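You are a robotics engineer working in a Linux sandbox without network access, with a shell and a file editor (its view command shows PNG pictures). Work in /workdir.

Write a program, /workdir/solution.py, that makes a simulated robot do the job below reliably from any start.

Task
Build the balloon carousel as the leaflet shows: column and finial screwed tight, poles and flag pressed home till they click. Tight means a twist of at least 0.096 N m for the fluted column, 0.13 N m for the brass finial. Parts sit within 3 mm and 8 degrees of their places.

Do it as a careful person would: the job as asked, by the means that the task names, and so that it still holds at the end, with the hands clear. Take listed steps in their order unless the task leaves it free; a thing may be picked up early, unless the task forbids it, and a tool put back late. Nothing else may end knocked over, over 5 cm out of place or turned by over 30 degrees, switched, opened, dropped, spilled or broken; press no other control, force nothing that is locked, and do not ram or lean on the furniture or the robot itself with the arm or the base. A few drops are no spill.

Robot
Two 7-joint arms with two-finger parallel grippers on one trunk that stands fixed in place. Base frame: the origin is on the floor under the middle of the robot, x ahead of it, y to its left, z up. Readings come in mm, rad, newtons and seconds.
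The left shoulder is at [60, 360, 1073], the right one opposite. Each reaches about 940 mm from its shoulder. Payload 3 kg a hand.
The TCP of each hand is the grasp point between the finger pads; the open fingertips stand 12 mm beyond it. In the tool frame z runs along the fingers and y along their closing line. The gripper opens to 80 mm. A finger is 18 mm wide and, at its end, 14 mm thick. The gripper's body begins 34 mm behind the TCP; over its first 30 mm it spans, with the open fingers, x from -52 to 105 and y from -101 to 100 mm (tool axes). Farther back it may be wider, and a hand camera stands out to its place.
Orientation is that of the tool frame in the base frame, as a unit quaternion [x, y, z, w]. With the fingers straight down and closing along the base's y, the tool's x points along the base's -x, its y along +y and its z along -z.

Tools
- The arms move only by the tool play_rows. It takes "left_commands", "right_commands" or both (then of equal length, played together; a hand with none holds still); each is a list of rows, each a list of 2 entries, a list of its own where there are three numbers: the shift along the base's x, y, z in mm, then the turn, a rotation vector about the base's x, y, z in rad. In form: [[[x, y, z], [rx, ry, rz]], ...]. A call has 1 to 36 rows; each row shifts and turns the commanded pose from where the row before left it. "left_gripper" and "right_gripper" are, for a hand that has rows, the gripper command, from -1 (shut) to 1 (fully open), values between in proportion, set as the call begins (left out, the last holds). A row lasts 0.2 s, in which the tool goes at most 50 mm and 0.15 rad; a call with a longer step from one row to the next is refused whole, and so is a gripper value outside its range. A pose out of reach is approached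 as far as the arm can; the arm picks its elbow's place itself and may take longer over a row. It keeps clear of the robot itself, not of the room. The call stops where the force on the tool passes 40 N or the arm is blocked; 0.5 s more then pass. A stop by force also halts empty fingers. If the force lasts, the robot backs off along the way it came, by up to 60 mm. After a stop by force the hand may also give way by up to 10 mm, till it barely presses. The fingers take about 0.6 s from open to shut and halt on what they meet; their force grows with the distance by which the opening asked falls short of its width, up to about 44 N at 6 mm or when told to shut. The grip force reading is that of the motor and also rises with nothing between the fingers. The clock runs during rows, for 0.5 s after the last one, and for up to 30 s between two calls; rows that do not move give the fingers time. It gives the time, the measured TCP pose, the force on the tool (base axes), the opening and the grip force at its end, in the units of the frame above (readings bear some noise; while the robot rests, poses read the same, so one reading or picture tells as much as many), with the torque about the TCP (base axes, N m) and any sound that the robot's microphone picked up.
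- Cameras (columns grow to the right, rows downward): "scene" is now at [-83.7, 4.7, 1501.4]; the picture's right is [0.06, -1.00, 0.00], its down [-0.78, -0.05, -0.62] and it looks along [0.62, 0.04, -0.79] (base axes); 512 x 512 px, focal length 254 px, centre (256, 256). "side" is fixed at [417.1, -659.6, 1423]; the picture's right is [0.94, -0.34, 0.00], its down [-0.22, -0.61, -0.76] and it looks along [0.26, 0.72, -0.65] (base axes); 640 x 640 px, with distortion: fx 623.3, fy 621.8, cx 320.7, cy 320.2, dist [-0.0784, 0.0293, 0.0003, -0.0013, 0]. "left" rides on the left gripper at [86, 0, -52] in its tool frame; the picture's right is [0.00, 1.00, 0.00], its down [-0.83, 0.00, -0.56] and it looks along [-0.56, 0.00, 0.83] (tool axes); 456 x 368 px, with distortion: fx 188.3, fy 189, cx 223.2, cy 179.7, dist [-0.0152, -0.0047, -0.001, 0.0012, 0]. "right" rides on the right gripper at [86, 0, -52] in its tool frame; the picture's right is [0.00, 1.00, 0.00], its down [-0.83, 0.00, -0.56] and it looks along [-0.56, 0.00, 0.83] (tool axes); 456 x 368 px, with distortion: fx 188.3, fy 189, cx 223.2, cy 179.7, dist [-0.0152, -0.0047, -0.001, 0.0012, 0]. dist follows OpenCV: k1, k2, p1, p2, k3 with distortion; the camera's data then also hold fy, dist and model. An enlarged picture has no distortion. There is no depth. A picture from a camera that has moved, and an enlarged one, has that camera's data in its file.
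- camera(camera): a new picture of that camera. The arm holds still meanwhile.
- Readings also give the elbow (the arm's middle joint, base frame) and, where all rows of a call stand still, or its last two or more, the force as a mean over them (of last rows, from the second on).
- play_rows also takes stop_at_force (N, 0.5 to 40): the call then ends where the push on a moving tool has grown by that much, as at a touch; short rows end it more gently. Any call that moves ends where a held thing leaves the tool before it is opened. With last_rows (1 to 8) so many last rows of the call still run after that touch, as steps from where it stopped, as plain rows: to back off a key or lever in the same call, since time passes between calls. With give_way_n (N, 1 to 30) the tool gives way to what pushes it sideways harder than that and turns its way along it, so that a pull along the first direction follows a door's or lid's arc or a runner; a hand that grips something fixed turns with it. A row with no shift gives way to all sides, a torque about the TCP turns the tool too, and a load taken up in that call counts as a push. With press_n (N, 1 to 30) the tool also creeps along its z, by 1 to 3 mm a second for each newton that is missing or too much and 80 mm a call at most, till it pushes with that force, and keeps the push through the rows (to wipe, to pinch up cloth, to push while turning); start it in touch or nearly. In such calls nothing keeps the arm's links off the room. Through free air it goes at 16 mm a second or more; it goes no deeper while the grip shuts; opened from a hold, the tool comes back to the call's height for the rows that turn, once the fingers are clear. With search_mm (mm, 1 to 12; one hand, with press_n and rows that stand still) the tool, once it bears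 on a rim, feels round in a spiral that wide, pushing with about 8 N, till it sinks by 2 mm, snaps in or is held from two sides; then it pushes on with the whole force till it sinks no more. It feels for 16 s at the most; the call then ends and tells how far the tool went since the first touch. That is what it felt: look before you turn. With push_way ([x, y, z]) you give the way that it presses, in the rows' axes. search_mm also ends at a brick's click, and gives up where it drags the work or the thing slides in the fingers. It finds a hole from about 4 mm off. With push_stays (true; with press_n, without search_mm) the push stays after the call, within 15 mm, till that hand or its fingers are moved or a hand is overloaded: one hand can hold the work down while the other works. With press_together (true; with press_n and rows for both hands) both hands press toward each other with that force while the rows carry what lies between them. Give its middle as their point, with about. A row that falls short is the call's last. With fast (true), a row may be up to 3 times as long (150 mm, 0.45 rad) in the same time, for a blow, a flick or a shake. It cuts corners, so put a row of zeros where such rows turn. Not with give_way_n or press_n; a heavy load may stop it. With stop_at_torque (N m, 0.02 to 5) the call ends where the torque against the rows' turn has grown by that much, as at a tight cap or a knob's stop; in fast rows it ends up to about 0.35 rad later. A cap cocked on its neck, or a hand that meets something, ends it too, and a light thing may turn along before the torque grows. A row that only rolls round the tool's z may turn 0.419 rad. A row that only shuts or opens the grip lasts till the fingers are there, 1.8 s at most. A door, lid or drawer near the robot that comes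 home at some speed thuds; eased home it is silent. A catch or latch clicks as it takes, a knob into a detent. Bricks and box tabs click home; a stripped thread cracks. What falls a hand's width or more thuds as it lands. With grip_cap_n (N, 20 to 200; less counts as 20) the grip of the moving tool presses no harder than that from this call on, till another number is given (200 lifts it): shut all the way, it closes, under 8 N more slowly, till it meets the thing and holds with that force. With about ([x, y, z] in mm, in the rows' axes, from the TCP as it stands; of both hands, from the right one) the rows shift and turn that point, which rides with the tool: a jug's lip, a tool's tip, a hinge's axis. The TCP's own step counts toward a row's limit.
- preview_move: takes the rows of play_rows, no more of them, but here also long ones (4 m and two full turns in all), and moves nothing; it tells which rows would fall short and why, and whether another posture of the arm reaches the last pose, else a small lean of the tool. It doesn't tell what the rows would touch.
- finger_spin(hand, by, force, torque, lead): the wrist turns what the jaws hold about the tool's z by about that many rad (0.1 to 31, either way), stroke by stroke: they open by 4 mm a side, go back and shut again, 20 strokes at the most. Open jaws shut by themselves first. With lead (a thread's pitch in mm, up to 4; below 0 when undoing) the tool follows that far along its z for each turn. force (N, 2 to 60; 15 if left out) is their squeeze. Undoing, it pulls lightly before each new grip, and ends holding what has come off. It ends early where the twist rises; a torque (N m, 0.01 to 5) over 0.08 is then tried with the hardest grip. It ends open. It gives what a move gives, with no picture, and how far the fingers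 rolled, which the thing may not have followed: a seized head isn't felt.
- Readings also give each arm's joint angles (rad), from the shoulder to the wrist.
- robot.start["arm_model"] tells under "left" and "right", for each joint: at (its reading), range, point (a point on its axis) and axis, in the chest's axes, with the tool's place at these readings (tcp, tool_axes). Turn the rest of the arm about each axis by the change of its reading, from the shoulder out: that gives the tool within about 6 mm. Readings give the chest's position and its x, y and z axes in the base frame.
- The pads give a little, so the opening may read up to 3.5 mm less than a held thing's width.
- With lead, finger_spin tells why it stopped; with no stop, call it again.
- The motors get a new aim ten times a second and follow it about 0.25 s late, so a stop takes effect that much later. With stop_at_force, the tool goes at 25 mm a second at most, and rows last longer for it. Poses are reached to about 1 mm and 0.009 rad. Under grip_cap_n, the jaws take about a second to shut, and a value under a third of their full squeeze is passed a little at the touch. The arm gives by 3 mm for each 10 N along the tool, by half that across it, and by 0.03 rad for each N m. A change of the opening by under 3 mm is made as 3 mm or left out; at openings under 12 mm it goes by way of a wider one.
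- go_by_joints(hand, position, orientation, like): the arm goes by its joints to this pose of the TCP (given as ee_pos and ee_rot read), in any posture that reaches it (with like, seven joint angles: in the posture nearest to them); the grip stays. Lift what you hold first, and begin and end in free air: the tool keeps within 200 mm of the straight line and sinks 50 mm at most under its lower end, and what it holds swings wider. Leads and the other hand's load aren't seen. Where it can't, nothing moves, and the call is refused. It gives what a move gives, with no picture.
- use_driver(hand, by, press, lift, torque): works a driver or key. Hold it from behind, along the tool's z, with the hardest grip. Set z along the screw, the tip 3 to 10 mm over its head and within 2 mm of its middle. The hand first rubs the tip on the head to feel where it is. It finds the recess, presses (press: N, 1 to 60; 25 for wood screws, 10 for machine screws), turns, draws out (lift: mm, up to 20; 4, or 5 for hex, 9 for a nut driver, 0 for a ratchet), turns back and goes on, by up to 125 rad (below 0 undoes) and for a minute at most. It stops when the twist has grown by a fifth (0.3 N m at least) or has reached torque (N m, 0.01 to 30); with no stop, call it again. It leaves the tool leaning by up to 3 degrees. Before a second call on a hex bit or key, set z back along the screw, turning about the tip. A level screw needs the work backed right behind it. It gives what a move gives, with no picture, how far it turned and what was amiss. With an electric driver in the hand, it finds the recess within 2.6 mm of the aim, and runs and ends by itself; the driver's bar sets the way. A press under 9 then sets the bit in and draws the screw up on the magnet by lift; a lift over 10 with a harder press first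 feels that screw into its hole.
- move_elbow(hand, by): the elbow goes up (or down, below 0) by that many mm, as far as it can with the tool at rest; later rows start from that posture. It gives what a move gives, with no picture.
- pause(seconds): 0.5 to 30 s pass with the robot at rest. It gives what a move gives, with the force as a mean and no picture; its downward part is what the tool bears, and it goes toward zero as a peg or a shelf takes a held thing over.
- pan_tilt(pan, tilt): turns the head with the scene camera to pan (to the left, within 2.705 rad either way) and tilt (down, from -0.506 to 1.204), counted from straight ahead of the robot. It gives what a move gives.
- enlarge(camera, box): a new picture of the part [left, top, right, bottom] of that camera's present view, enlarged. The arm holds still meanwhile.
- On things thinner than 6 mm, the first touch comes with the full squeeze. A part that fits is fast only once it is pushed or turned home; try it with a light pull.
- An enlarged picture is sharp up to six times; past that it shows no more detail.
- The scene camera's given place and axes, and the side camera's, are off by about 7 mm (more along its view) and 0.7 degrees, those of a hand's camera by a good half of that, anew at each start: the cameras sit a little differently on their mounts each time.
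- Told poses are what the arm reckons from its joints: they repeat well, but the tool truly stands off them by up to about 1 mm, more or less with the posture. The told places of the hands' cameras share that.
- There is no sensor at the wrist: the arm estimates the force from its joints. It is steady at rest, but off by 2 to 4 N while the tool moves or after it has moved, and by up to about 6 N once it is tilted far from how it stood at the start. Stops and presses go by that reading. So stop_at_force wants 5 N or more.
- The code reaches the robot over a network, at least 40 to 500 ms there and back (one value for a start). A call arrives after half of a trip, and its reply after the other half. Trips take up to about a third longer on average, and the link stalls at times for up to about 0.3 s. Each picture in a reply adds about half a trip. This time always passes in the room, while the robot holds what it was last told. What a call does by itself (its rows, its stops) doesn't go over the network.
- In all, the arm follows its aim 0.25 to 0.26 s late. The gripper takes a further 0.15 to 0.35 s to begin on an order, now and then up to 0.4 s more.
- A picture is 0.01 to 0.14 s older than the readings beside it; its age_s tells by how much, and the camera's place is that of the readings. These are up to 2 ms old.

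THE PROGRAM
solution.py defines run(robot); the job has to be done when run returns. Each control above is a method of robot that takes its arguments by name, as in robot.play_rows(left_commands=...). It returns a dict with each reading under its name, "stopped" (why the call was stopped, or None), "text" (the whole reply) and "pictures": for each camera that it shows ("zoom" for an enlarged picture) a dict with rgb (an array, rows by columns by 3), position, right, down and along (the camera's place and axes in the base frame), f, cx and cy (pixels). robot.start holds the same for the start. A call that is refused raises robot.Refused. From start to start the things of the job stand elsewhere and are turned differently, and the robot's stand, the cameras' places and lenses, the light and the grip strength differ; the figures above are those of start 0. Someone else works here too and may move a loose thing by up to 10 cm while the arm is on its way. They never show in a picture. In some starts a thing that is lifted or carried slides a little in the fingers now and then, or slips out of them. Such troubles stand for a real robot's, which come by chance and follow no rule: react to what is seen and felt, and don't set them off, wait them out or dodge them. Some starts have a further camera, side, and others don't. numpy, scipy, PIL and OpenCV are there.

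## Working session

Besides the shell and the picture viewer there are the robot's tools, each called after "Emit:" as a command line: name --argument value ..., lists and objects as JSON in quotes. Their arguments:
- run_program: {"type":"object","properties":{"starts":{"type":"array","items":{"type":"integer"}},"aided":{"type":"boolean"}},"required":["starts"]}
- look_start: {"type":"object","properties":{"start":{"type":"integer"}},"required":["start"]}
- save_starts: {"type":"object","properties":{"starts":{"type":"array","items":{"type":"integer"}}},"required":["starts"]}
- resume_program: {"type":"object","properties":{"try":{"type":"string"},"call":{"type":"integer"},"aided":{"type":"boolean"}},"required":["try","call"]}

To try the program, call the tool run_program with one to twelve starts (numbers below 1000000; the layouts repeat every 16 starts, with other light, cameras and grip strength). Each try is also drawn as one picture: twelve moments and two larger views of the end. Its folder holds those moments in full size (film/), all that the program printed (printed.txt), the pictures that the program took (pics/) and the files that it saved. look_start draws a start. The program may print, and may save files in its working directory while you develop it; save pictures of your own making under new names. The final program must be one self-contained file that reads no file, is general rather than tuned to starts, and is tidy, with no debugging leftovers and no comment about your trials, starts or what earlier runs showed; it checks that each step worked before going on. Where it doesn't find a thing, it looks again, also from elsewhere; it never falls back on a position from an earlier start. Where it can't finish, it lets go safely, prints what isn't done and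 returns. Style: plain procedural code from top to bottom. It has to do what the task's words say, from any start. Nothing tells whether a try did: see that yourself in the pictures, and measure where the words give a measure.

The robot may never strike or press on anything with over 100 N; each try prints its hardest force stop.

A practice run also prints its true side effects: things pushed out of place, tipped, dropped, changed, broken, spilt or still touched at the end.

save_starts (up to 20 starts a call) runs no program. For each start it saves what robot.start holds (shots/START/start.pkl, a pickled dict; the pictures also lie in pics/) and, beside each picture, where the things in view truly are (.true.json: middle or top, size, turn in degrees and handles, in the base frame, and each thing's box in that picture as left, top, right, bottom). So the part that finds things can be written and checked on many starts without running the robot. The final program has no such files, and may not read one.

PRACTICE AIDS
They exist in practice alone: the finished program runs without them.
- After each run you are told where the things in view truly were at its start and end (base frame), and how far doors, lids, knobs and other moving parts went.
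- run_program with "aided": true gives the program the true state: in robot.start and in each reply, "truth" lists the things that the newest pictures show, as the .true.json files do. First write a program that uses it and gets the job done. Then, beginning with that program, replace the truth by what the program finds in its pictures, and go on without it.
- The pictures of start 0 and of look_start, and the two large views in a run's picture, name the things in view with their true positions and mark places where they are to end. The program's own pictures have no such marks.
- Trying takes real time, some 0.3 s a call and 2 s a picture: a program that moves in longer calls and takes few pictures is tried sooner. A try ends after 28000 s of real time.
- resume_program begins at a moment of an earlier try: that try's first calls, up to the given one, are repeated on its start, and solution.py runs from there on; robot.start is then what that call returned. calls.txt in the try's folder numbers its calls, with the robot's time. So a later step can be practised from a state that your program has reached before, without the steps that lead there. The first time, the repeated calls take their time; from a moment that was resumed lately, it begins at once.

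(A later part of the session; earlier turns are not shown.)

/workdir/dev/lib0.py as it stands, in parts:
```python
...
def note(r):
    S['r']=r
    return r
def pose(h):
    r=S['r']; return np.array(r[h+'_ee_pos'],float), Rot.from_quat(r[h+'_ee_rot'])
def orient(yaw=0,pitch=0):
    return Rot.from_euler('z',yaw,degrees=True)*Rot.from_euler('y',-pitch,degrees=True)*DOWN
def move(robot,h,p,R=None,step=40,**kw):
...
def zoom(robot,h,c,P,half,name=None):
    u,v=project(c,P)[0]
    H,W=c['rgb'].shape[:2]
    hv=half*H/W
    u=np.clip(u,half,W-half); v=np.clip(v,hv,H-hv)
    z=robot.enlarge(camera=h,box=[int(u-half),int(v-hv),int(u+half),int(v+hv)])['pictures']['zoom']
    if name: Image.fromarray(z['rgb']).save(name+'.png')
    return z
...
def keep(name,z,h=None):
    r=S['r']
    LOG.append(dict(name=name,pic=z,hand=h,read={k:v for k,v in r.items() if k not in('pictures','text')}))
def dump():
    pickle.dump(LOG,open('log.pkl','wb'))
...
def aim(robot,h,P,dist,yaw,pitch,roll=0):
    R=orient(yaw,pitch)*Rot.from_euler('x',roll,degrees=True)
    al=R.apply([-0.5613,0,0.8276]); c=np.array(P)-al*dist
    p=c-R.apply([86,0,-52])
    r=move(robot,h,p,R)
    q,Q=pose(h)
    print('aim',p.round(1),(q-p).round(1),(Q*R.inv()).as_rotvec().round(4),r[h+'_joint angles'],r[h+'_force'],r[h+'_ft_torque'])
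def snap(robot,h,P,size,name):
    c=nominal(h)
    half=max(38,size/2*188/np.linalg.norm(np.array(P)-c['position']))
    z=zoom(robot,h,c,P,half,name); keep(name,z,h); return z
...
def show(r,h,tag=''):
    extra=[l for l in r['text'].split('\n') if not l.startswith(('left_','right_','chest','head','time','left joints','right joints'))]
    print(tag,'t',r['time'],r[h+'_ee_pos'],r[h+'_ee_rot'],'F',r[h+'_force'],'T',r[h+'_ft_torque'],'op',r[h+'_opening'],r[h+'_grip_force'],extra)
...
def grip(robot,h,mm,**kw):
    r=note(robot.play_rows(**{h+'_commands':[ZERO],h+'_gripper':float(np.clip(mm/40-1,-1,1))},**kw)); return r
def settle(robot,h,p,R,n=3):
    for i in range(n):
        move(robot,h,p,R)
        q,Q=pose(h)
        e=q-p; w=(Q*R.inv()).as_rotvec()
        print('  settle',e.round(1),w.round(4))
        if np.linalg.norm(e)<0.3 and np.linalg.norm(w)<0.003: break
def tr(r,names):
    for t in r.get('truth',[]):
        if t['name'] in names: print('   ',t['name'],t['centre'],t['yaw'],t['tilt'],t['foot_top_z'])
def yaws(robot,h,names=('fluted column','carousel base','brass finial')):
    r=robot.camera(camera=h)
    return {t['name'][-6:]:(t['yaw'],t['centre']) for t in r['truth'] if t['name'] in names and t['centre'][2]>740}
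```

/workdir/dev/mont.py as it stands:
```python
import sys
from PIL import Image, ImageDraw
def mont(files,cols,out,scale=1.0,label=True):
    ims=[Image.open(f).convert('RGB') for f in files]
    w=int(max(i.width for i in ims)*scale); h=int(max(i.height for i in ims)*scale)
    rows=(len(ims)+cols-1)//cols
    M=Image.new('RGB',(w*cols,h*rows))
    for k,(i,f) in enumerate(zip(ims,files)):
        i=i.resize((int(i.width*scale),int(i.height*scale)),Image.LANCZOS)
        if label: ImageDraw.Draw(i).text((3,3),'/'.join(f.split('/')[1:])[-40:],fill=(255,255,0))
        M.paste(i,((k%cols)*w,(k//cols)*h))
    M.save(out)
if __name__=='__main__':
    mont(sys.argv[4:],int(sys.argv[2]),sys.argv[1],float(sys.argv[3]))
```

Emit:
resume_program --try "007_start10" --call 73 --aided true

```text
start 10: the program ran to its end; ended at 245 s after 99 calls; force stops 0; side effects: none; picture: runs/008_start10/film.png
truly, at the start (base frame, mm): carousel base middle [697.0, -72.0, 747.0], turned 73.0 degrees; little balloon middle [553.0, -365.0, 745.0], turned -106.0 degrees; little balloon middle [658.0, 49.0, 745.0], turned 71.0 degrees; little balloon middle [760.0, -343.0, 745.0], turned 105.0 degrees; little balloon middle [677.0, -354.0, 745.0], turned -113.0 degrees; striped canopy middle [576.0, 174.0, 739.0], turned -42.0 degrees; fluted column middle [771.0, 199.0, 803.0], turned -66.0 degrees; brass pole middle [594.0, -214.0, 788.0], turned -87.0 degrees; brass pole middle [654.0, -211.0, 788.0], turned -87.0 degrees; brass pole middle [714.0, -208.0, 788.0], turned -87.0 degrees; brass pole middle [774.0, -204.0, 788.0], turned -87.0 degrees; brass finial middle [716.0, 205.0, 734.0], turned -23.0 degrees; little flag middle [696.0, 122.0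, 725.0], turned 155.0 degrees; peg board middle [748.0, 249.0, 732.0], turned -66.0 degrees; carousel parts board middle [685.0, -241.0, 738.0], turned -87.0 degrees; straw hat brim middle [650.0, -530.0, 729.0], turned -78.0 degrees
truly, at the end (base frame, mm): carousel base middle [699.0, -70.0, 747.0], turned 70.0 degrees; little balloon middle [553.0, -365.0, 745.0], turned -106.0 degrees; little balloon middle [658.0, 49.0, 745.0], turned 71.0 degrees; little balloon middle [760.0, -343.0, 745.0], turned 105.0 degrees; little balloon middle [677.0, -354.0, 745.0], turned -113.0 degrees; striped canopy middle [576.0, 174.0, 739.0], turned -42.0 degrees; fluted column middle [699.0, -70.0, 832.0], turned -69.0 degrees; brass pole middle [680.0, -29.0, 812.0], turned -61.0 degrees; brass pole middle [657.0, -90.0, 812.0], turned 30.0 degrees; brass pole middle [718.0, -112.0, 812.0], turned -61.0 degrees; brass pole middle [741.0, -51.0, 812.0], turned 29.0 degrees; brass finial middle [716.0, 205.0, 734.0], turned -23.0 degrees; little flag middle [696.0, 122.0, 725.0], turned 155.0 degrees; carousel leaflet middle [963.0, 67.0, 853.0], turned -86.0 degrees; carousel parts board middle [685.0, -241.0, 738.0], turned -87.0 degrees; peg board middle [748.0, 249.0, 732.0], turned -66.0 degrees
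, -0.15, -0.04] op 4.9 37.8 []
lift t 209.3 [713.7, -207.9, 899.7] [0.001, 1.0, 0.001, 0.0] F [-1.0, 0.3, -1.9] T [-0.13, -0.19, -0.06] op 4.9 38.2 []
  settle [-0.7 -0.2  1.7] [-0.0007 -0.0063  0.0071]
  settle [ 0.9 -0.4 -0.9] [-0.0013  0.0059 -0.0031]
STOP stopped in row 11 (right hand): the force on the tool changed by as much as was asked; the commanded pose now lies on the row's line, as far along as the tool got
touch t 217.2 [718.5, -112.5, 870.9] [-0.215, 0.977, -0.001, -0.002] F [-0.3, -0.6, -1.5] T [-0.07, -0.14, -0.02] op 4.9 38.1 ["stopped in row 11 (right hand): the force on the tool changed by as much as was asked; the commanded pose now lies on the row's line, as far along as the tool got"]
press t 219.4 [720.3, -111.7, 866.4] [-0.216, 0.976, 0.003, 0.004] F [-5.7, -0.8, 27.2] T [-0.01, -0.12, -0.04] op 4.9 38.2 ['heard: snap']
    carousel base [699.0, -71.0, 747.0] 70.0 0 [720.0, 774.0]
    brass pole [679.0, -29.0, 812.0] -61.0 0 [751.0, 873.0]
    brass pole [657.0, -90.0, 812.0] 30.0 0 [751.0, 873.0]
    brass pole [718.0, -112.0, 812.0] -61.0 0 [751.0, 873.0]
    brass pole [774.0, -204.0, 788.0] -87.0 0 [727.0, 849.0]
  settle [ 0.2 -0.2 -0.6] [-0.002  0.004  0.002]
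  settle [0.1 0.  0.9] [-0.002  0.004  0.002]
grip t 228.1 [774.1, -204.0, 846.9] [0.003, 1.0, -0.001, -0.002] F [-0.7, 0.2, -1.5] T [-0.13, -0.2, 0.01] op 4.9 37.9 []
lift t 229.1 [773.9, -203.6, 899.6] [0.003, 1.0, -0.001, -0.002] F [-0.8, 0.8, -1.1] T [-0.15, -0.12, -0.04] op 4.9 37.6 []
  settle [ 0.5 -0.4  0. ] [ 0.0044 -0.0005  0.0073]
  settle [-0.7 -0.2 -0.1] [-0.0038 -0.0023 -0.0016]
STOP stopped in row 11 (right hand): the force on the tool changed by as much as was asked; the commanded pose now lies on the row's line, as far along as the tool got
touch t 239.2 [741.1, -51.6, 871.9] [0.843, -0.538, 0.002, 0.001] F [0.2, 1.4, -0.9] T [-0.19, -0.07, -0.07] op 4.9 37.7 ["stopped in row 11 (right hand): the force on the tool changed by as much as was asked; the commanded pose now lies on the row's line, as far along as the tool got"]
press t 241.4 [743.6, -50.2, 870.5] [0.842, -0.539, 0.004, -0.002] F [-3.8, -2.8, 26.4] T [-0.08, 0.16, -0.01] op 4.9 37.7 ['heard: snap']
    carousel base [699.0, -70.0, 747.0] 70.0 0 [720.0, 774.0]
    brass pole [680.0, -29.0, 812.0] -61.0 0 [751.0, 873.0]
    brass pole [657.0, -90.0, 812.0] 30.0 0 [751.0, 873.0]
    brass pole [718.0, -112.0, 812.0] -61.0 0 [751.0, 873.0]
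    brass pole [741.0, -51.0, 812.0] 29.0 0 [751.0, 873.0]
```

```bash
cd /workdir && cat runs/008*/printed.txt | cut -c1-200 | head -60;  python3 dev/mont.py /tmp/m.png 4 1 runs/008_start10/p_*.png runs/008_start10/p[01]_*.png
```

```text
  settle [0.6 0.6 0.3] [-0.002  0.    -0.002]
  settle [-0.1 -0.4  0.4] [0.    0.    0.008]
grip t 144.2 [593.9, -214.2, 846.3] [-0.004, 1.0, 0.0, 0.0] F [-0.6, -0.3, -1.1] T [-0.04, -0.25, -0.03] op 4.9 38.0 []
lift t 145.2 [593.5, -214.3, 899.7] [-0.004, 1.0, 0.0, -0.001] F [-1.0, 0.8, -1.6] T [-0.12, -0.21, -0.12] op 4.9 38.2 []
aim [ 510.8    6.3 1062.6] [-0.7 -0.1 -0. ] [0.0015 0.0001 0.0086] [0.606, -0.047, 0.155, 2.274, 2.171, 0.108, -2.227] [-0.4, 1.8, 0.5] [-0.16, 0.03, -0.18]
  settle [ 0.3  0.4 -0.7] [-0.002  -0.0004 -0.0007]
  settle [-0.1  0.3  0.3] [-0.0024  0.0015 -0.0007]
step t 159.1 [679.4, -28.7, 884.8] [-0.216, 0.976, -0.001, -0.001] F [0.1, 0.8, -1.9] T [-0.08, -0.03, -0.06] op 4.9 38.0 []
step t 159.8 [679.6, -29.0, 883.8] [-0.216, 0.976, -0.001, -0.001] F [-0.3, -0.2, -1.5] T [-0.11, -0.06, -0.02] op 4.9 37.9 []
step t 160.6 [679.7, -29.2, 882.6] [-0.216, 0.976, -0.001, -0.001] F [0.0, -0.1, -1.6] T [-0.05, -0.09, -0.01] op 4.9 37.9 []
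step t 161.4 [679.6, -29.1, 881.4] [-0.216, 0.976, -0.001, -0.001] F [0.0, 0.5, -2.8] T [-0.06, -0.1, 0.01] op 4.9 38.4 []
step t 162.1 [679.5, -29.1, 880.1] [-0.216, 0.976, -0.001, -0.001] F [-0.1, 0.5, -1.4] T [-0.14, -0.21, -0.06] op 4.9 38.2 []
step t 162.9 [679.6, -29.1, 878.8] [-0.216, 0.976, -0.001, -0.001] F [0.4, 0.3, -1.1] T [-0.07, 0.03, 0.0] op 4.9 38.0 []
step t 163.7 [679.4, -29.1, 877.8] [-0.216, 0.976, -0.001, -0.001] F [-0.5, 1.1, -1.4] T [-0.18, -0.14, 0.11] op 4.9 38.0 []
step t 164.4 [679.3, -29.2, 876.7] [-0.216, 0.976, -0.001, -0.001] F [-0.4, 2.2, -1.9] T [-0.23, -0.03, -0.06] op 4.9 37.9 []
step t 165.2 [679.6, -29.1, 875.4] [-0.216, 0.976, -0.001, -0.001] F [-1.5, 1.6, -1.1] T [-0.15, -0.29, -0.06] op 4.9 37.7 []
step t 166.0 [679.5, -29.4, 874.2] [-0.216, 0.976, -0.001, -0.001] F [-0.8, 1.1, -2.4] T [-0.2, -0.27, 0.03] op 4.9 37.7 []
step t 166.8 [680.6, -29.5, 873.0] [-0.216, 0.976, 0.0, -0.001] F [-1.3, 1.4, -1.0] T [-0.16, -0.07, -0.11] op 4.9 37.8 []
step t 167.5 [680.4, -29.5, 871.7] [-0.216, 0.976, -0.001, -0.001] F [-1.7, 0.8, -1.6] T [-0.17, -0.1, 0.0] op 4.9 37.8 []
step t 168.3 [680.4, -29.5, 871.3] [-0.216, 0.976, -0.001, -0.001] F [-1.7, 1.1, 0.3] T [-0.2, -0.04, -0.02] op 4.9 38.0 []
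step t 169.1 [680.5, -29.4, 871.3] [-0.216, 0.976, -0.001, -0.001] F [-2.0, 0.9, 2.9] T [-0.24, 0.02, -0.01] op 4.9 37.7 []
step t 169.8 [680.2, -29.3, 871.2] [-0.216, 0.976, -0.002, 0.0] F [-0.8, 0.5, 4.2] T [-0.29, -0.01, -0.05] op 4.9 38.1 []
step t 170.6 [680.7, -29.1, 871.2] [-0.216, 0.976, -0.001, 0.0] F [-1.4, 0.9, 6.5] T [-0.34, 0.0, -0.06] op 4.9 38.1 []
step t 171.4 [680.5, -29.3, 871.2] [-0.216, 0.976, -0.001, 0.001] F [-0.3, 1.4, 7.0] T [-0.27, -0.12, -0.05] op 4.9 37.8 []
step t 172.1 [680.7, -28.8, 871.3] [-0.216, 0.976, -0.002, 0.001] F [-0.6, 1.2, 9.4] T [-0.42, -0.02, -0.01] op 4.9 37.6 []
step t 172.9 [680.9, -29.0, 871.3] [-0.216, 0.976, -0.001, 0.002] F [-0.8, 1.5, 10.8] T [-0.38, -0.01, -0.02] op 4.9 38.4 []
step t 173.7 [681.4, -28.8, 870.2] [-0.216, 0.976, 0.001, 0.003] F [-2.0, 1.2, 13.1] T [-0.29, -0.04, -0.03] op 4.9 37.5 ['heard: snap']
step t 174.4 [681.4, -28.7, 870.2] [-0.216, 0.976, 0.0, 0.003] F [-3.3, 0.7, 15.1] T [-0.28, -0.03, -0.02] op 4.9 37.7 []
step t 175.2 [681.5, -28.7, 870.2] [-0.216, 0.976, 0.0, 0.003] F [-4.3, 0.1, 17.0] T [-0.28, -0.03, -0.01] op 4.9 38.0 []
    carousel base [699.0, -71.0, 747.0] 70.0 0 [720.0, 774.0]
    brass pole [679.0, -29.0, 812.0] -61.0 0 [751.0, 873.0]
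    brass pole [654.0, -211.0, 788.0] -87.0 0 [727.0, 849.0]
    brass pole [714.0, -208.0, 788.0] -87.0 0 [727.0, 849.0]
    brass pole [774.0, -204.0, 788.0] -87.0 0 [727.0, 849.0]
  settle [0.7 0.4 0.6] [-0.004 -0.002  0.002]
  settle [ 0.5 -0.9 -0.8] [ 0.006  0.006 -0.006]
grip t 183.9 [654.5, -211.9, 845.3] [0.003, 1.0, 0.002, -0.003] F [-1.1, 1.4, -2.0] T [-0.19, -0.18, -0.13] op 4.9 38.5 []
lift t 185.0 [653.0, -210.7, 900.2] [0.003, 1.0, 0.002, -0.003] F [-1.2, 0.6, -1.3] T [-0.06, -0.25, 0.01] op 4.9 37.5 []
  settle [ 1.   0.3 -0.2] [-0.0005 -0.0044  0.0101]
  settle [-0.4  0.1 -0.3] [-0.0012  0.0055  0.0012]
STOP stopped in row 11 (right hand): the force on the tool changed by as much as was asked; the commanded pose now lies on the row's line, as far along as the tool got
touch t 195.0 [657.1, -90.1, 870.6] [0.844, -0.537, -0.002, 0.001] F [-0.8, 0.8, 0.9] T [-0.1, -0.2, 0.02] op 4.9 37.7 ["stopped in row 11 (right hand): the force on the tool changed by as much as was
press t 197.2 [657.4, -89.9, 866.0] [0.844, -0.537, 0.002, -0.004] F [-10.9, -6.0, 27.6] T [-0.09, -0.27, -0.07] op 4.9 38.3 ['heard: snap']
    carousel base [699.0, -71.0, 747.0] 70.0 0 [720.0, 774.0]
    brass pole [679.0, -29.0, 812.0] -61.0 0 [751.0, 873.0]
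    brass pole [657.0, -90.0, 812.0] 30.0 0 [751.0, 873.0]
    brass pole [714.0, -208.0, 788.0] -87.0 0 [727.0, 849.0]
    brass pole [774.0, -204.0, 788.0] -87.0 0 [727.0, 849.0]
  settle [0.1 0.1 0.1] [-0.004  0.004 -0.002]
  settle [0.  0.6 0.3] [ 0.002 -0.004 -0.002]
grip t 208.3 [713.6, -208.3, 845.8] [0.001, 1.0, 0.001, 0.001] F [-0.4, 1.1, 0.0] T [-0.14, -0.15, -0.04] op 4.9 37.8 []
lift t 209.3 [713.7, -207.9, 899.7] [0.001, 1.0, 0.001, 0.0] F [-1.0, 0.3, -1.9] T [-0.13, -0.19, -0.06] op 4.9 38.2 []
  settle [-0.7 -0.2  1.7] [-0.0007 -0.0063  0.0071]
  settle [ 0.9 -0.4 -0.9] [-0.0013  0.0059 -0.0031]
STOP stopped in row 11 (right hand): the force on the tool changed by as much as was asked; the commanded pose now lies on the row's line, as far along as the tool got
touch t 217.2 [718.5, -112.5, 870.9] [-0.215, 0.977, -0.001, -0.002] F [-0.3, -0.6, -1.5] T [-0.07, -0.14, -0.02] op 4.9 38.1 ["stopped in row 11 (right hand): the force on the tool changed by as much
press t 219.4 [720.3, -111.7, 866.4] [-0.216, 0.976, 0.003, 0.004] F [-5.7, -0.8, 27.2] T [-0.01, -0.12, -0.04] op 4.9 38.2 ['heard: snap']
    carousel base [699.0, -71.0, 747.0] 70.0 0 [720.0, 774.0]
    brass pole [679.0, -29.0, 812.0] -61.0 0 [751.0, 873.0]
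    brass pole [657.0, -90.0, 812.0] 30.0 0 [751.0, 873.0]
```

View /tmp/m.png

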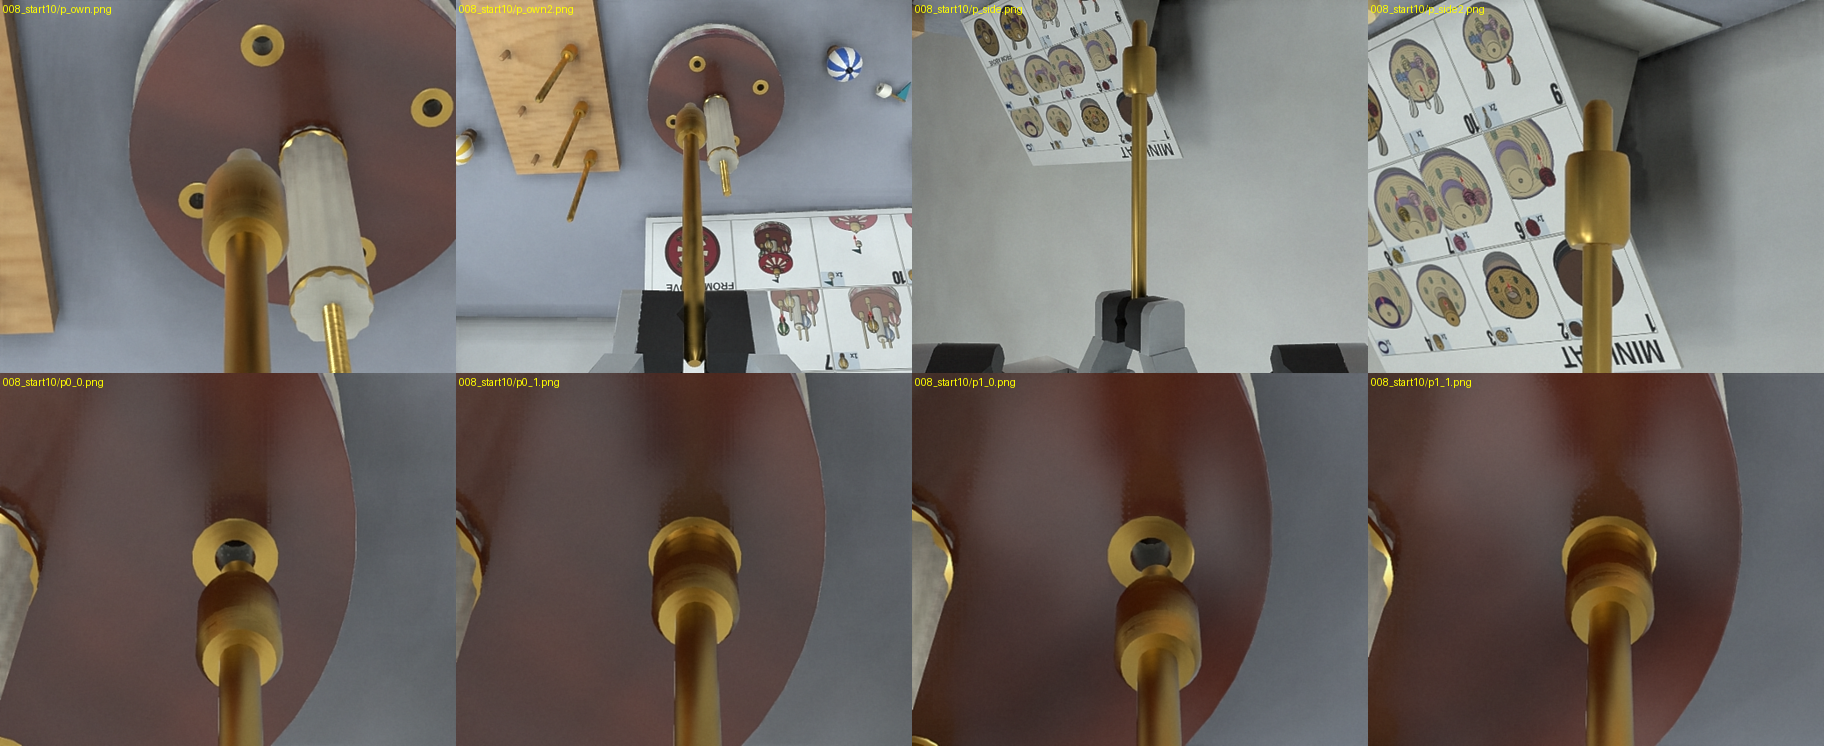

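```bash
cd /workdir && tail -1 runs/008*/calls.txt; cat dev/lib0.py > solution.py; cat >> solution.py <<'E'
def run(robot):
    note(robot.pause(seconds=0.5))
    h='right'
    B=np.array([699,-70.5]); 
    for k,P in enumerate([[553,-365],[677,-354],[760,-343],[658,49]]):
        a=np.radians(70+45+90*k); H=B+46*np.array([np.cos(a),np.sin(a)])
        R=orient(0)
        move(robot,h,[*pose(h)[0][:2],980])
        move(robot,h,[*P,980],R); grip(robot,h,55)
        if k==3: R=orient(60); move(robot,h,[*P,980],R)
        settle(robot,h,np.array([*P,759]),R,2)
        r=grip(robot,h,0,grip_cap_n=25); show(r,h,'grip')
        r=move(robot,h,[*P,980]); show(r,h,'lift')
        if k==0:
            move(robot,h,[600,-100,1050])
            Q=np.array([600,-100,1050-20])
            aim(robot,'left',Q,180,-30,56)
            snap(robot,'left',Q,80,'b_side')
            snap(robot,h,Q,80,'b_own')
            move(robot,h,[600,-100,1130])
            snap(robot,'left',Q+[0,0,80],80,'b_under')
            move(robot,'left',[620,200,1000],orient(0))
        R=orient([25,115,25,115][k])
        move(robot,h,[*H,980],R)
        settle(robot,h,np.array([*H,918]),R,2)
        snap(robot,h,[*H,880],60,f'b{k}_0')
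        r=move(robot,h,[*H,870],step=4,stop_at_force=6); show(r,h,'down')
        snap(robot,h,[*H,850],90,f'b{k}_1')
        r=grip(robot,h,45); show(r,h,'open')
        r=move(robot,h,[*H,950]); show(r,h,'up')
        tr(robot.camera(camera='scene'),['little balloon','carousel base'])
    move(robot,h,[560,-300,1030],orient(0))
    # canopy
    h='left'; P=[576,174]
    move(robot,h,[*P,900],orient(0)); grip(robot,h,50)
    snap(robot,h,[*P,745],170,'k_table')
    settle(robot,h,np.array([*P,759]),orient(0),2)
    r=grip(robot,h,0); show(r,h,'grip')
    snap(robot,h,[*P,745],120,'k_own0')
    move(robot,h,[*P,1000]); move(robot,h,[600,100,1050])
    snap(robot,h,[600,100,1030],140,'k_own')
    Q=np.array([600,100,1030])
    aim(robot,'right',Q,260,30,56)
    snap(robot,'right',Q,160,'k_side')
    move(robot,h,[600,100,1160])
    snap(robot,'right',Q+[0,0,110],160,'k_under')
    move(robot,h,[600,100,1000])
    move(robot,'right',[450,-100,1250],orient(0))
    for i,(yaw,pit) in enumerate([(0,0),(90,0),(180,0)]):
        move(robot,'right',[450,0,1150],Rot.from_euler('y',25,degrees=True)*orient(yaw))
        c=robot.camera(camera='scene')['pictures']['scene']
        q,Q=pose('right')
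        z=zoom(robot,'scene',c,q+Q.apply([0,0,-110]),90,f'hand{i}'); keep(f'hand{i}',z,'right')
    move(robot,'right',[560,-300,1030],orient(0))
    dump()
E
```

```text
172 244.7 s camera
```

Emit:
resume_program --try "008_start10" --call 172 --aided true

```text
start 10: the program ran to its end; ended at 371 s after 100 calls; force stops 2, the hardest at 53 N; side effects: cr canopy is still touched; picture: runs/009_start10/film.png
truly, at the start (base frame, mm): carousel base middle [697.0, -72.0, 747.0], turned 73.0 degrees; little balloon middle [553.0, -365.0, 745.0], turned -106.0 degrees; little balloon middle [658.0, 49.0, 745.0], turned 71.0 degrees; little balloon middle [760.0, -343.0, 745.0], turned 105.0 degrees; little balloon middle [677.0, -354.0, 745.0], turned -113.0 degrees; striped canopy middle [576.0, 174.0, 739.0], turned -42.0 degrees; fluted column middle [771.0, 199.0, 803.0], turned -66.0 degrees; brass pole middle [594.0, -214.0, 788.0], turned -87.0 degrees; brass pole middle [654.0, -211.0, 788.0], turned -87.0 degrees; brass pole middle [714.0, -208.0, 788.0], turned -87.0 degrees; brass pole middle [774.0, -204.0, 788.0], turned -87.0 degrees; brass finial middle [716.0, 205.0, 734.0], turned -23.0 degrees; little flag middle [696.0, 122.0, 725.0], turned 155.0 degrees; peg board middle [748.0, 249.0, 732.0], turned -66.0 degrees; carousel parts board middle [685.0, -241.0, 738.0], turned -87.0 degrees; straw hat brim middle [650.0, -530.0, 729.0], turned -78.0 degrees
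truly, at the end (base frame, mm): carousel base middle [699.0, -70.0, 747.0], turned 70.0 degrees; little balloon middle [679.0, -29.0, 805.0], turned -83.0 degrees; little balloon middle [740.0, -51.0, 805.0], turned 127.0 degrees; little balloon middle [718.0, -112.0, 805.0], turned 131.0 degrees; little balloon middle [658.0, -90.0, 805.0], turned 3.0 degrees; striped canopy middle [600.0, 100.0, 980.0], turned -42.0 degrees; fluted column middle [699.0, -70.0, 832.0], turned -69.0 degrees; brass pole middle [680.0, -29.0, 812.0], turned -61.0 degrees; brass pole middle [657.0, -90.0, 812.0], turned 30.0 degrees; brass pole middle [718.0, -112.0, 812.0], turned -61.0 degrees; brass pole middle [741.0, -51.0, 812.0], turned 29.0 degrees; brass finial middle [716.0, 205.0, 734.0], turned -23.0 degrees; little flag middle [696.0, 122.0, 725.0], turned 155.0 degrees; carousel parts board middle [685.0, -241.0, 738.0], turned -87.0 degrees; peg board middle [748.0, 249.0, 732.0], turned -66.0 degrees; straw hat brim middle [650.0, -530.0, 729.0], turned -78.0 degrees
680.0, -29.0, 805.0] -83.0 0 [780.0, 830.0]
    little balloon [658.0, 49.0, 745.0] 71.0 0 [720.0, 770.0]
    little balloon [718.0, -112.0, 805.0] 131.0 0 [780.0, 830.0]
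    little balloon [658.0, -90.0, 805.0] 3.0 0 [780.0, 830.0]
STOP stopped in row 5 (left hand): the force on the tool passed its limit at 53 N (the readings are from after the stop) (hand on the other arm); the commanded pose is now the measured one
  settle [-1.4  3.4  0.3] [ 0.0139 -0.0081  0.0306]
  settle [ 1.  -0.7 -0.9] [ 0.0035  0.002  -0.0017]
grip t 327.9 [658.6, 48.6, 758.0] [-0.496, 0.868, 0.002, 0.0] F [-1.0, 1.0, -1.7] T [-0.25, -0.13, -0.08] op 29.0 22.0 ['stops so far: 1, the hardest at 53 N']
STOP stopped in row 6 (left hand): the force on the tool passed its limit at 40 N (the readings are from after the stop); the commanded pose is now the measured one
lift t 329.7 [656.2, 46.4, 934.9] [-0.501, 0.866, -0.003, 0.006] F [-0.2, 2.0, -2.3] T [-0.18, -0.12, -0.07] op 29.0 22.2 ['stops so far: 2, the hardest at 53 N', 'stopped in row 6 (left hand): the force on the tool passed its limit at 40 N (the readings are from after the stop); the commanded pose is now the measured one']
  settle [ 0.6 -0.4  0.7] [-0.0051  0.0032  0.0028]
  settle [ 0.   0.4 -0.1] [0.0038 0.0023 0.0028]
down t 336.6 [740.1, -50.8, 869.3] [0.844, -0.537, -0.002, -0.001] F [-0.3, 0.8, 0.2] T [-0.25, -0.03, 0.1] op 29.0 22.3 ['stops so far: 2, the hardest at 53 N']
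open t 338.0 [741.2, -50.9, 870.0] [0.844, -0.537, -0.002, -0.001] F [1.5, 2.1, -0.1] T [-0.26, -0.1, -0.01] op 44.4 0.0 ['stops so far: 2, the hardest at 53 N']
up t 339.1 [740.1, -51.1, 949.4] [0.844, -0.537, -0.002, -0.001] F [-1.8, 0.5, -1.5] T [-0.16, -0.18, -0.05] op 45.1 0.1 ['stops so far: 2, the hardest at 53 N']
    carousel base [699.0, -70.0, 747.0] 70.0 0 [720.0, 774.0]
    little balloon [679.0, -29.0, 805.0] -83.0 0 [780.0, 830.0]
    little balloon [740.0, -51.0, 805.0] 127.0 0 [780.0, 830.0]
    little balloon [718.0, -112.0, 805.0] 131.0 0 [780.0, 830.0]
    little balloon [658.0, -90.0, 805.0] 3.0 0 [780.0, 830.0]
  settle [ 1.1  0.2 -0.3] [-0.002 -0.004  0.002]
  settle [ 0.2  0.  -0.2] [ 0.008 -0.006  0.002]
grip t 349.6 [575.6, 174.3, 758.9] [0.003, 1.0, 0.003, 0.003] F [0.0, -1.0, 0.9] T [0.18, 0.08, -0.05] op 23.4 38.0 ['stops so far: 2, the hardest at 53 N']
aim [ 453.8   15.6 1071.6] [-0.3 -0.8  1.4] [-0.004  -0.0075  0.0005] [-0.307, -0.199, 1.258, 2.625, 0.661, -0.389, -0.229] [-0.4, 0.1, -1.7] [-0.05, -0.35, -0.32]
```

```bash
cd /workdir && cat runs/009*/printed.txt | cut -c1-250 | grep -v settle;  python3 dev/mont.py /tmp/m.png 4 1 runs/009_start10/b_*.png runs/009_start10/b[0]_*.png runs/009_start10/k_*.png;  python3 dev/mont.py /tmp/m2.png 3 1.2 runs/009_start10/hand*.png
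```

```text
grip t 255.8 [552.6, -364.6, 758.7] [-0.001, 1.0, -0.003, 0.0] F [-0.6, 0.2, -1.1] T [-0.06, -0.11, 0.09] op 28.3 22.9 []
lift t 257.5 [553.1, -365.6, 979.8] [-0.001, 1.0, -0.002, 0.0] F [-0.9, 1.9, -1.9] T [-0.17, -0.19, -0.18] op 28.3 22.2 []
aim [ 523.1  -55.6 1071.8] [-0.4  0.   0.5] [ 0.0002 -0.0009  0.0015] [0.449, 0.068, 0.187, 2.142, -1.969, 0.11, 2.023] [-1.4, 3.4, -1.2] [-0.34, -0.12, -0.32]
down t 272.9 [679.7, -29.0, 868.9] [-0.216, 0.976, -0.001, 0.001] F [0.4, 0.2, -1.3] T [-0.08, -0.04, -0.02] op 28.3 22.4 []
open t 274.1 [678.8, -27.2, 868.8] [-0.217, 0.976, -0.002, 0.002] F [-0.4, 3.5, -0.8] T [-0.24, -0.04, 0.05] op 44.8 0.1 []
up t 275.3 [680.4, -30.9, 949.6] [-0.216, 0.976, -0.002, 0.0] F [-0.8, 0.7, -0.8] T [-0.15, -0.16, -0.13] op 45.1 0.1 []
    carousel base [699.0, -70.0, 747.0] 70.0 0 [720.0, 774.0]
    little balloon [680.0, -29.0, 805.0] -83.0 0 [780.0, 830.0]
    little balloon [658.0, 49.0, 745.0] 71.0 0 [720.0, 770.0]
    little balloon [760.0, -343.0, 745.0] 105.0 0 [720.0, 770.0]
    little balloon [677.0, -354.0, 745.0] -113.0 0 [720.0, 770.0]
grip t 284.4 [676.6, -354.1, 758.0] [0.0, 1.0, 0.001, 0.001] F [-1.7, 0.6, -0.4] T [-0.1, -0.21, 0.0] op 27.6 22.9 []
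lift t 286.1 [677.1, -354.3, 979.8] [0.0, 1.0, -0.003, -0.003] F [0.0, 0.9, -2.2] T [-0.12, -0.09, -0.02] op 27.6 22.6 []
down t 294.8 [657.5, -89.8, 869.9] [0.844, -0.536, 0.0, 0.003] F [-0.7, 0.7, 0.1] T [-0.19, -0.07, -0.06] op 27.6 22.2 []
open t 296.2 [656.6, -90.2, 870.0] [0.844, -0.536, 0.0, 0.002] F [-3.7, -0.5, -0.1] T [-0.03, -0.15, 0.05] op 44.4 0.0 []
up t 297.4 [658.0, -89.8, 949.4] [0.844, -0.537, 0.0, 0.004] F [-0.7, 1.0, -1.4] T [-0.19, -0.08, 0.01] op 44.8 0.1 []
    carousel base [699.0, -70.0, 747.0] 70.0 0 [720.0, 774.0]
    little balloon [680.0, -29.0, 805.0] -83.0 0 [780.0, 830.0]
    little balloon [658.0, 49.0, 745.0] 71.0 0 [720.0, 770.0]
    little balloon [760.0, -343.0, 745.0] 105.0 0 [720.0, 770.0]
    little balloon [658.0, -90.0, 805.0] 3.0 0 [780.0, 830.0]
grip t 307.2 [760.1, -343.1, 758.2] [0.0, 1.0, -0.001, 0.0] F [-1.3, 0.8, -1.0] T [-0.05, -0.09, -0.04] op 28.7 22.5 []
lift t 309.0 [759.3, -343.1, 979.6] [0.0, 1.0, -0.001, -0.001] F [-0.2, 0.0, -2.3] T [0.02, 0.02, -0.05] op 28.7 22.2 []
down t 315.6 [718.5, -112.0, 871.0] [-0.218, 0.976, 0.001, -0.001] F [1.1, -2.4, 1.5] T [-0.08, -0.15, 0.03] op 28.3 21.6 []
open t 317.0 [718.3, -111.9, 870.1] [-0.217, 0.976, 0.003, -0.001] F [1.5, -1.3, 0.9] T [-0.07, 0.02, 0.12] op 45.1 0.1 []
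up t 318.0 [717.8, -111.1, 948.1] [-0.218, 0.976, 0.002, -0.001] F [-0.6, 1.6, -2.3] T [-0.35, -0.05, -0.05] op 45.5 0.1 []
    carousel base [699.0, -70.0, 747.0] 70.0 0 [720.0, 774.0]
    little balloon [680.0, -29.0, 805.0] -83.0 0 [780.0, 830.0]
    little balloon [658.0, 49.0, 745.0] 71.0 0 [720.0, 770.0]
    little balloon [718.0, -112.0, 805.0] 131.0 0 [780.0, 830.0]
    little balloon [658.0, -90.0, 805.0] 3.0 0 [780.0, 830.0]
STOP stopped in row 5 (left hand): the force on the tool passed its limit at 53 N (the readings are from after the stop) (hand on the other arm); the commanded pose is now the measured one
grip t 327.9 [658.6, 48.6, 758.0] [-0.496, 0.868, 0.002, 0.0] F [-1.0, 1.0, -1.7] T [-0.25, -0.13, -0.08] op 29.0 22.0 ['stops so far: 1, the hardest at 53 N']
STOP stopped in row 6 (left hand): the force on the tool passed its limit at 40 N (the readings are from after the stop); the commanded pose is now the measured one
lift t 329.7 [656.2, 46.4, 934.9] [-0.501, 0.866, -0.003, 0.006] F [-0.2, 2.0, -2.3] T [-0.18, -0.12, -0.07] op 29.0 22.2 ['stops so far: 2, the hardest at 53 N', 'stopped in row 6 (left hand): the force on the tool passed its limit at 40 N (the read
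down t 336.6 [740.1, -50.8, 869.3] [0.844, -0.537, -0.002, -0.001] F [-0.3, 0.8, 0.2] T [-0.25, -0.03, 0.1] op 29.0 22.3 ['stops so far: 2, the hardest at 53 N']
open t 338.0 [741.2, -50.9, 870.0] [0.844, -0.537, -0.002, -0.001] F [1.5, 2.1, -0.1] T [-0.26, -0.1, -0.01] op 44.4 0.0 ['stops so far: 2, the hardest at 53 N']
up t 339.1 [740.1, -51.1, 949.4] [0.844, -0.537, -0.002, -0.001] F [-1.8, 0.5, -1.5] T [-0.16, -0.18, -0.05] op 45.1 0.1 ['stops so far: 2, the hardest at 53 N']
    carousel base [699.0, -70.0, 747.0] 70.0 0 [720.0, 774.0]
    little balloon [679.0, -29.0, 805.0] -83.0 0 [780.0, 830.0]
    little balloon [740.0, -51.0, 805.0] 127.0 0 [780.0, 830.0]
    little balloon [718.0, -112.0, 805.0] 131.0 0 [780.0, 830.0]
    little balloon [658.0, -90.0, 805.0] 3.0 0 [780.0, 830.0]
grip t 349.6 [575.6, 174.3, 758.9] [0.003, 1.0, 0.003, 0.003] F [0.0, -1.0, 0.9] T [0.18, 0.08, -0.05] op 23.4 38.0 ['stops so far: 2, the hardest at 53 N']
aim [ 453.8   15.6 1071.6] [-0.3 -0.8  1.4] [-0.004  -0.0075  0.0005] [-0.307, -0.199, 1.258, 2.625, 0.661, -0.389, -0.229] [-0.4, 0.1, -1.7] [-0.05, -0.35, -0.32]
```

View /tmp/m.png

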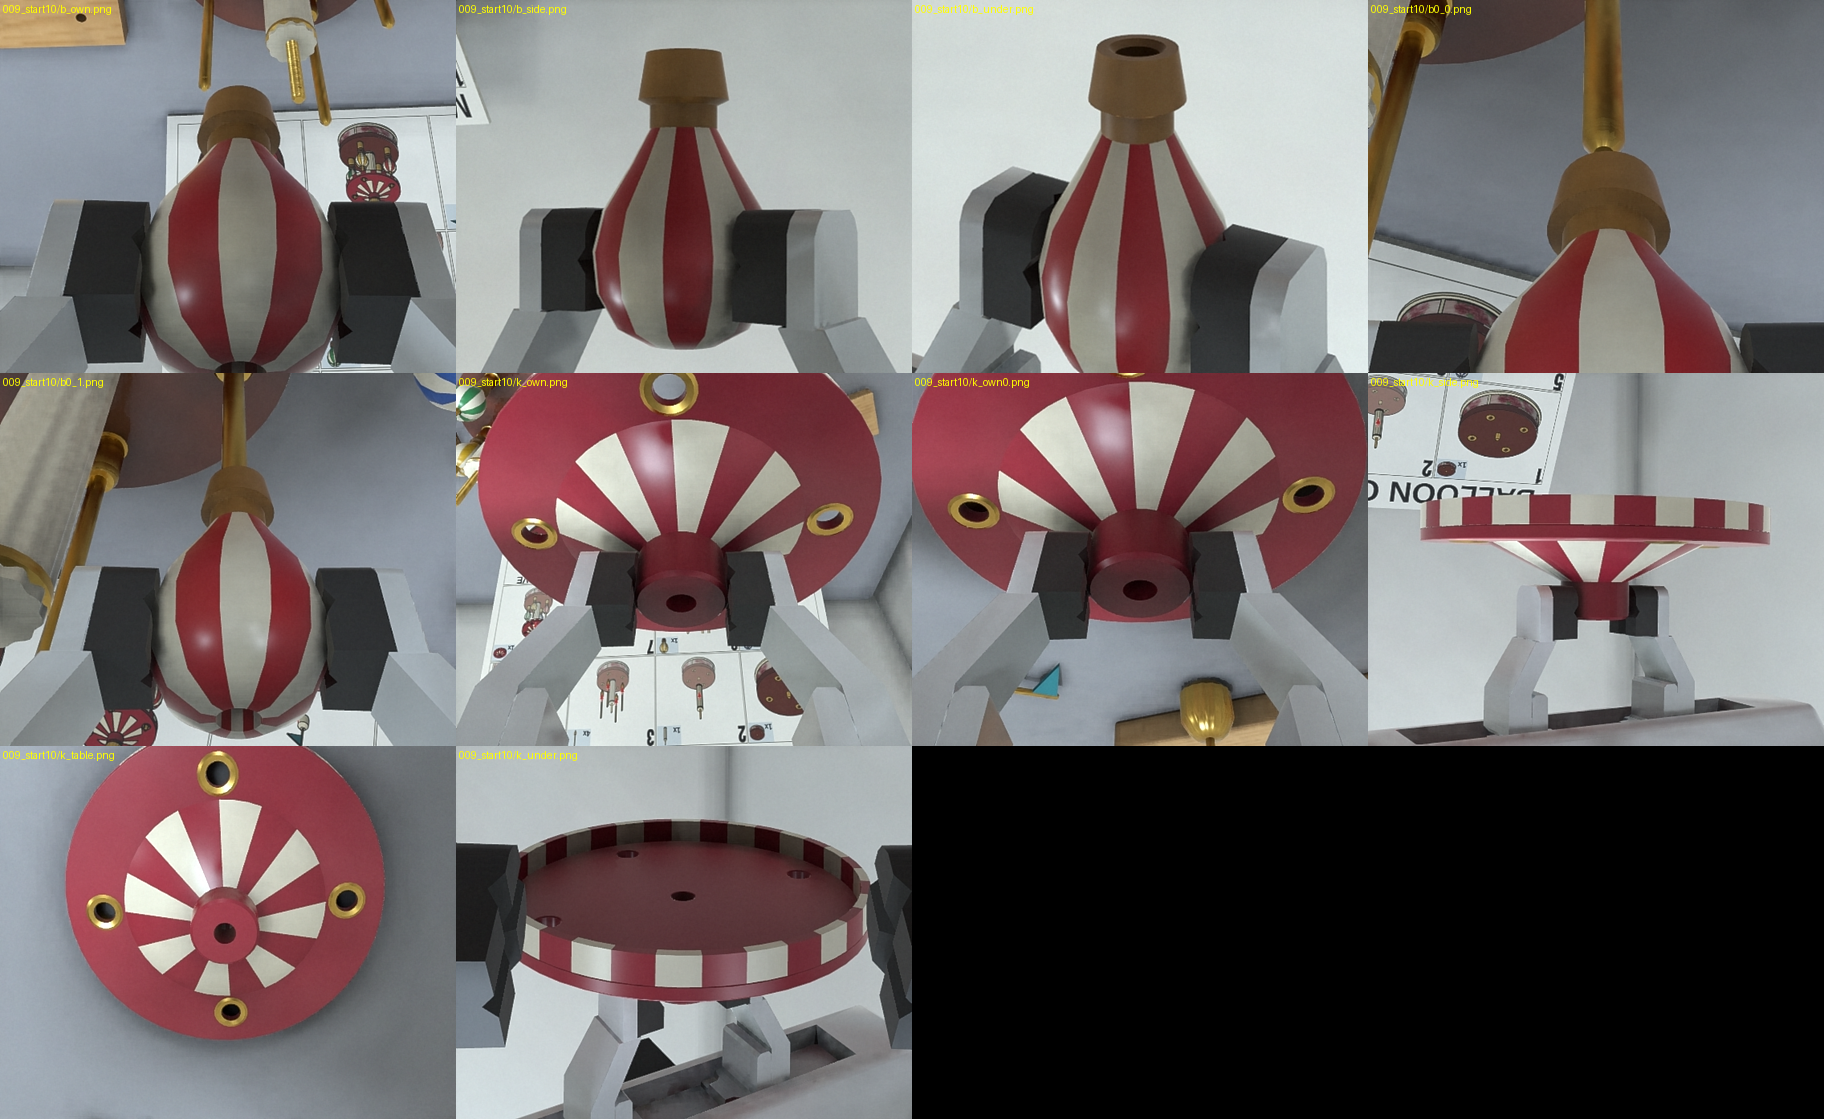

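View /tmp/m2.png

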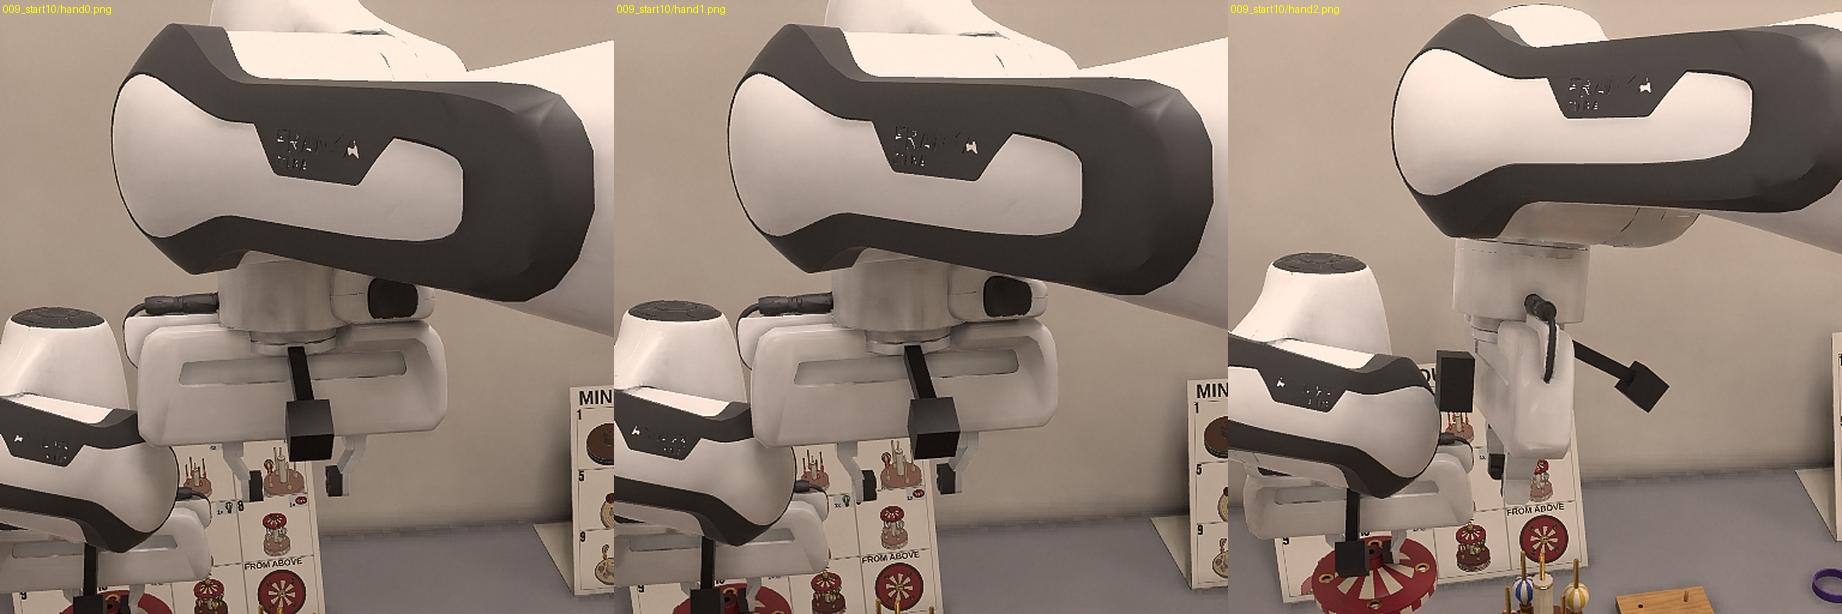

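```bash
cd /workdir && tail -1 runs/009*/calls.txt; cat dev/lib0.py > solution.py; cat >> solution.py <<'E'
def run(robot):
    note(robot.pause(seconds=0.5))
    h='left'
    B=np.array([699,-70.3]); 
    move(robot,'right',[450,-420,1030],orient(0))
    R=orient(22)
    move(robot,h,[*B,1000],R)
    settle(robot,h,np.array([*B,936]),R,3)
    snap(robot,h,[*B,900],160,'k0')
    r=move(robot,h,[*B,885],step=3,stop_at_force=6); show(r,h,'down')
    snap(robot,h,[*B,870],160,'k1')
    r=grip(robot,h,50); move(robot,h,[*B,980]); tr(robot.camera(camera='scene'),['striped canopy','carousel base'])
    snap(robot,h,[*B,880],160,'k2')
    P=[716,205]; R=orient(24)
    move(robot,h,[*P,980],R); grip(robot,h,45)
    settle(robot,h,np.array([*P,737]),R,2)
    r=grip(robot,h,0,grip_cap_n=200); show(r,h,'grip')
    move(robot,h,[*P,980]); move(robot,h,[650,100,1050],orient(0))
    Q=np.array([650,100,1048])
    snap(robot,h,Q,50,'f_own')
    aim(robot,'right',Q,260,30,56)
    snap(robot,'right',Q,50,'f_side')
    move(robot,h,[650,100,1160])
    snap(robot,'right',Q+[0,0,110],50,'f_under')
    move(robot,h,[650,100,1000],orient(-60))
    snap(robot,'right',[650,100,1080],330,'hand_a')
    move(robot,h,[650,100,1000],orient(30))
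    snap(robot,'right',[650,100,1080],330,'hand_b')
    move(robot,'right',[450,-420,1030],orient(0))
    R=orient(0)
    move(robot,h,[*B,1000],R)
    settle(robot,h,np.array([*B,922]),R,3)
    snap(robot,h,[*B,900],60,'f0')
    r=move(robot,h,[*B,900],step=2,stop_at_force=6); show(r,h,'down')
    snap(robot,h,[*B,900],60,'f1')
    for i in range(3):
        r=note(robot.finger_spin(hand=h,by=7,force=20,torque=0.2,lead=1.0)); show(r,h,'spin')
        print(yaws(robot,h))
    dump()
E
```

```text
272 371.3 s play_rows
```

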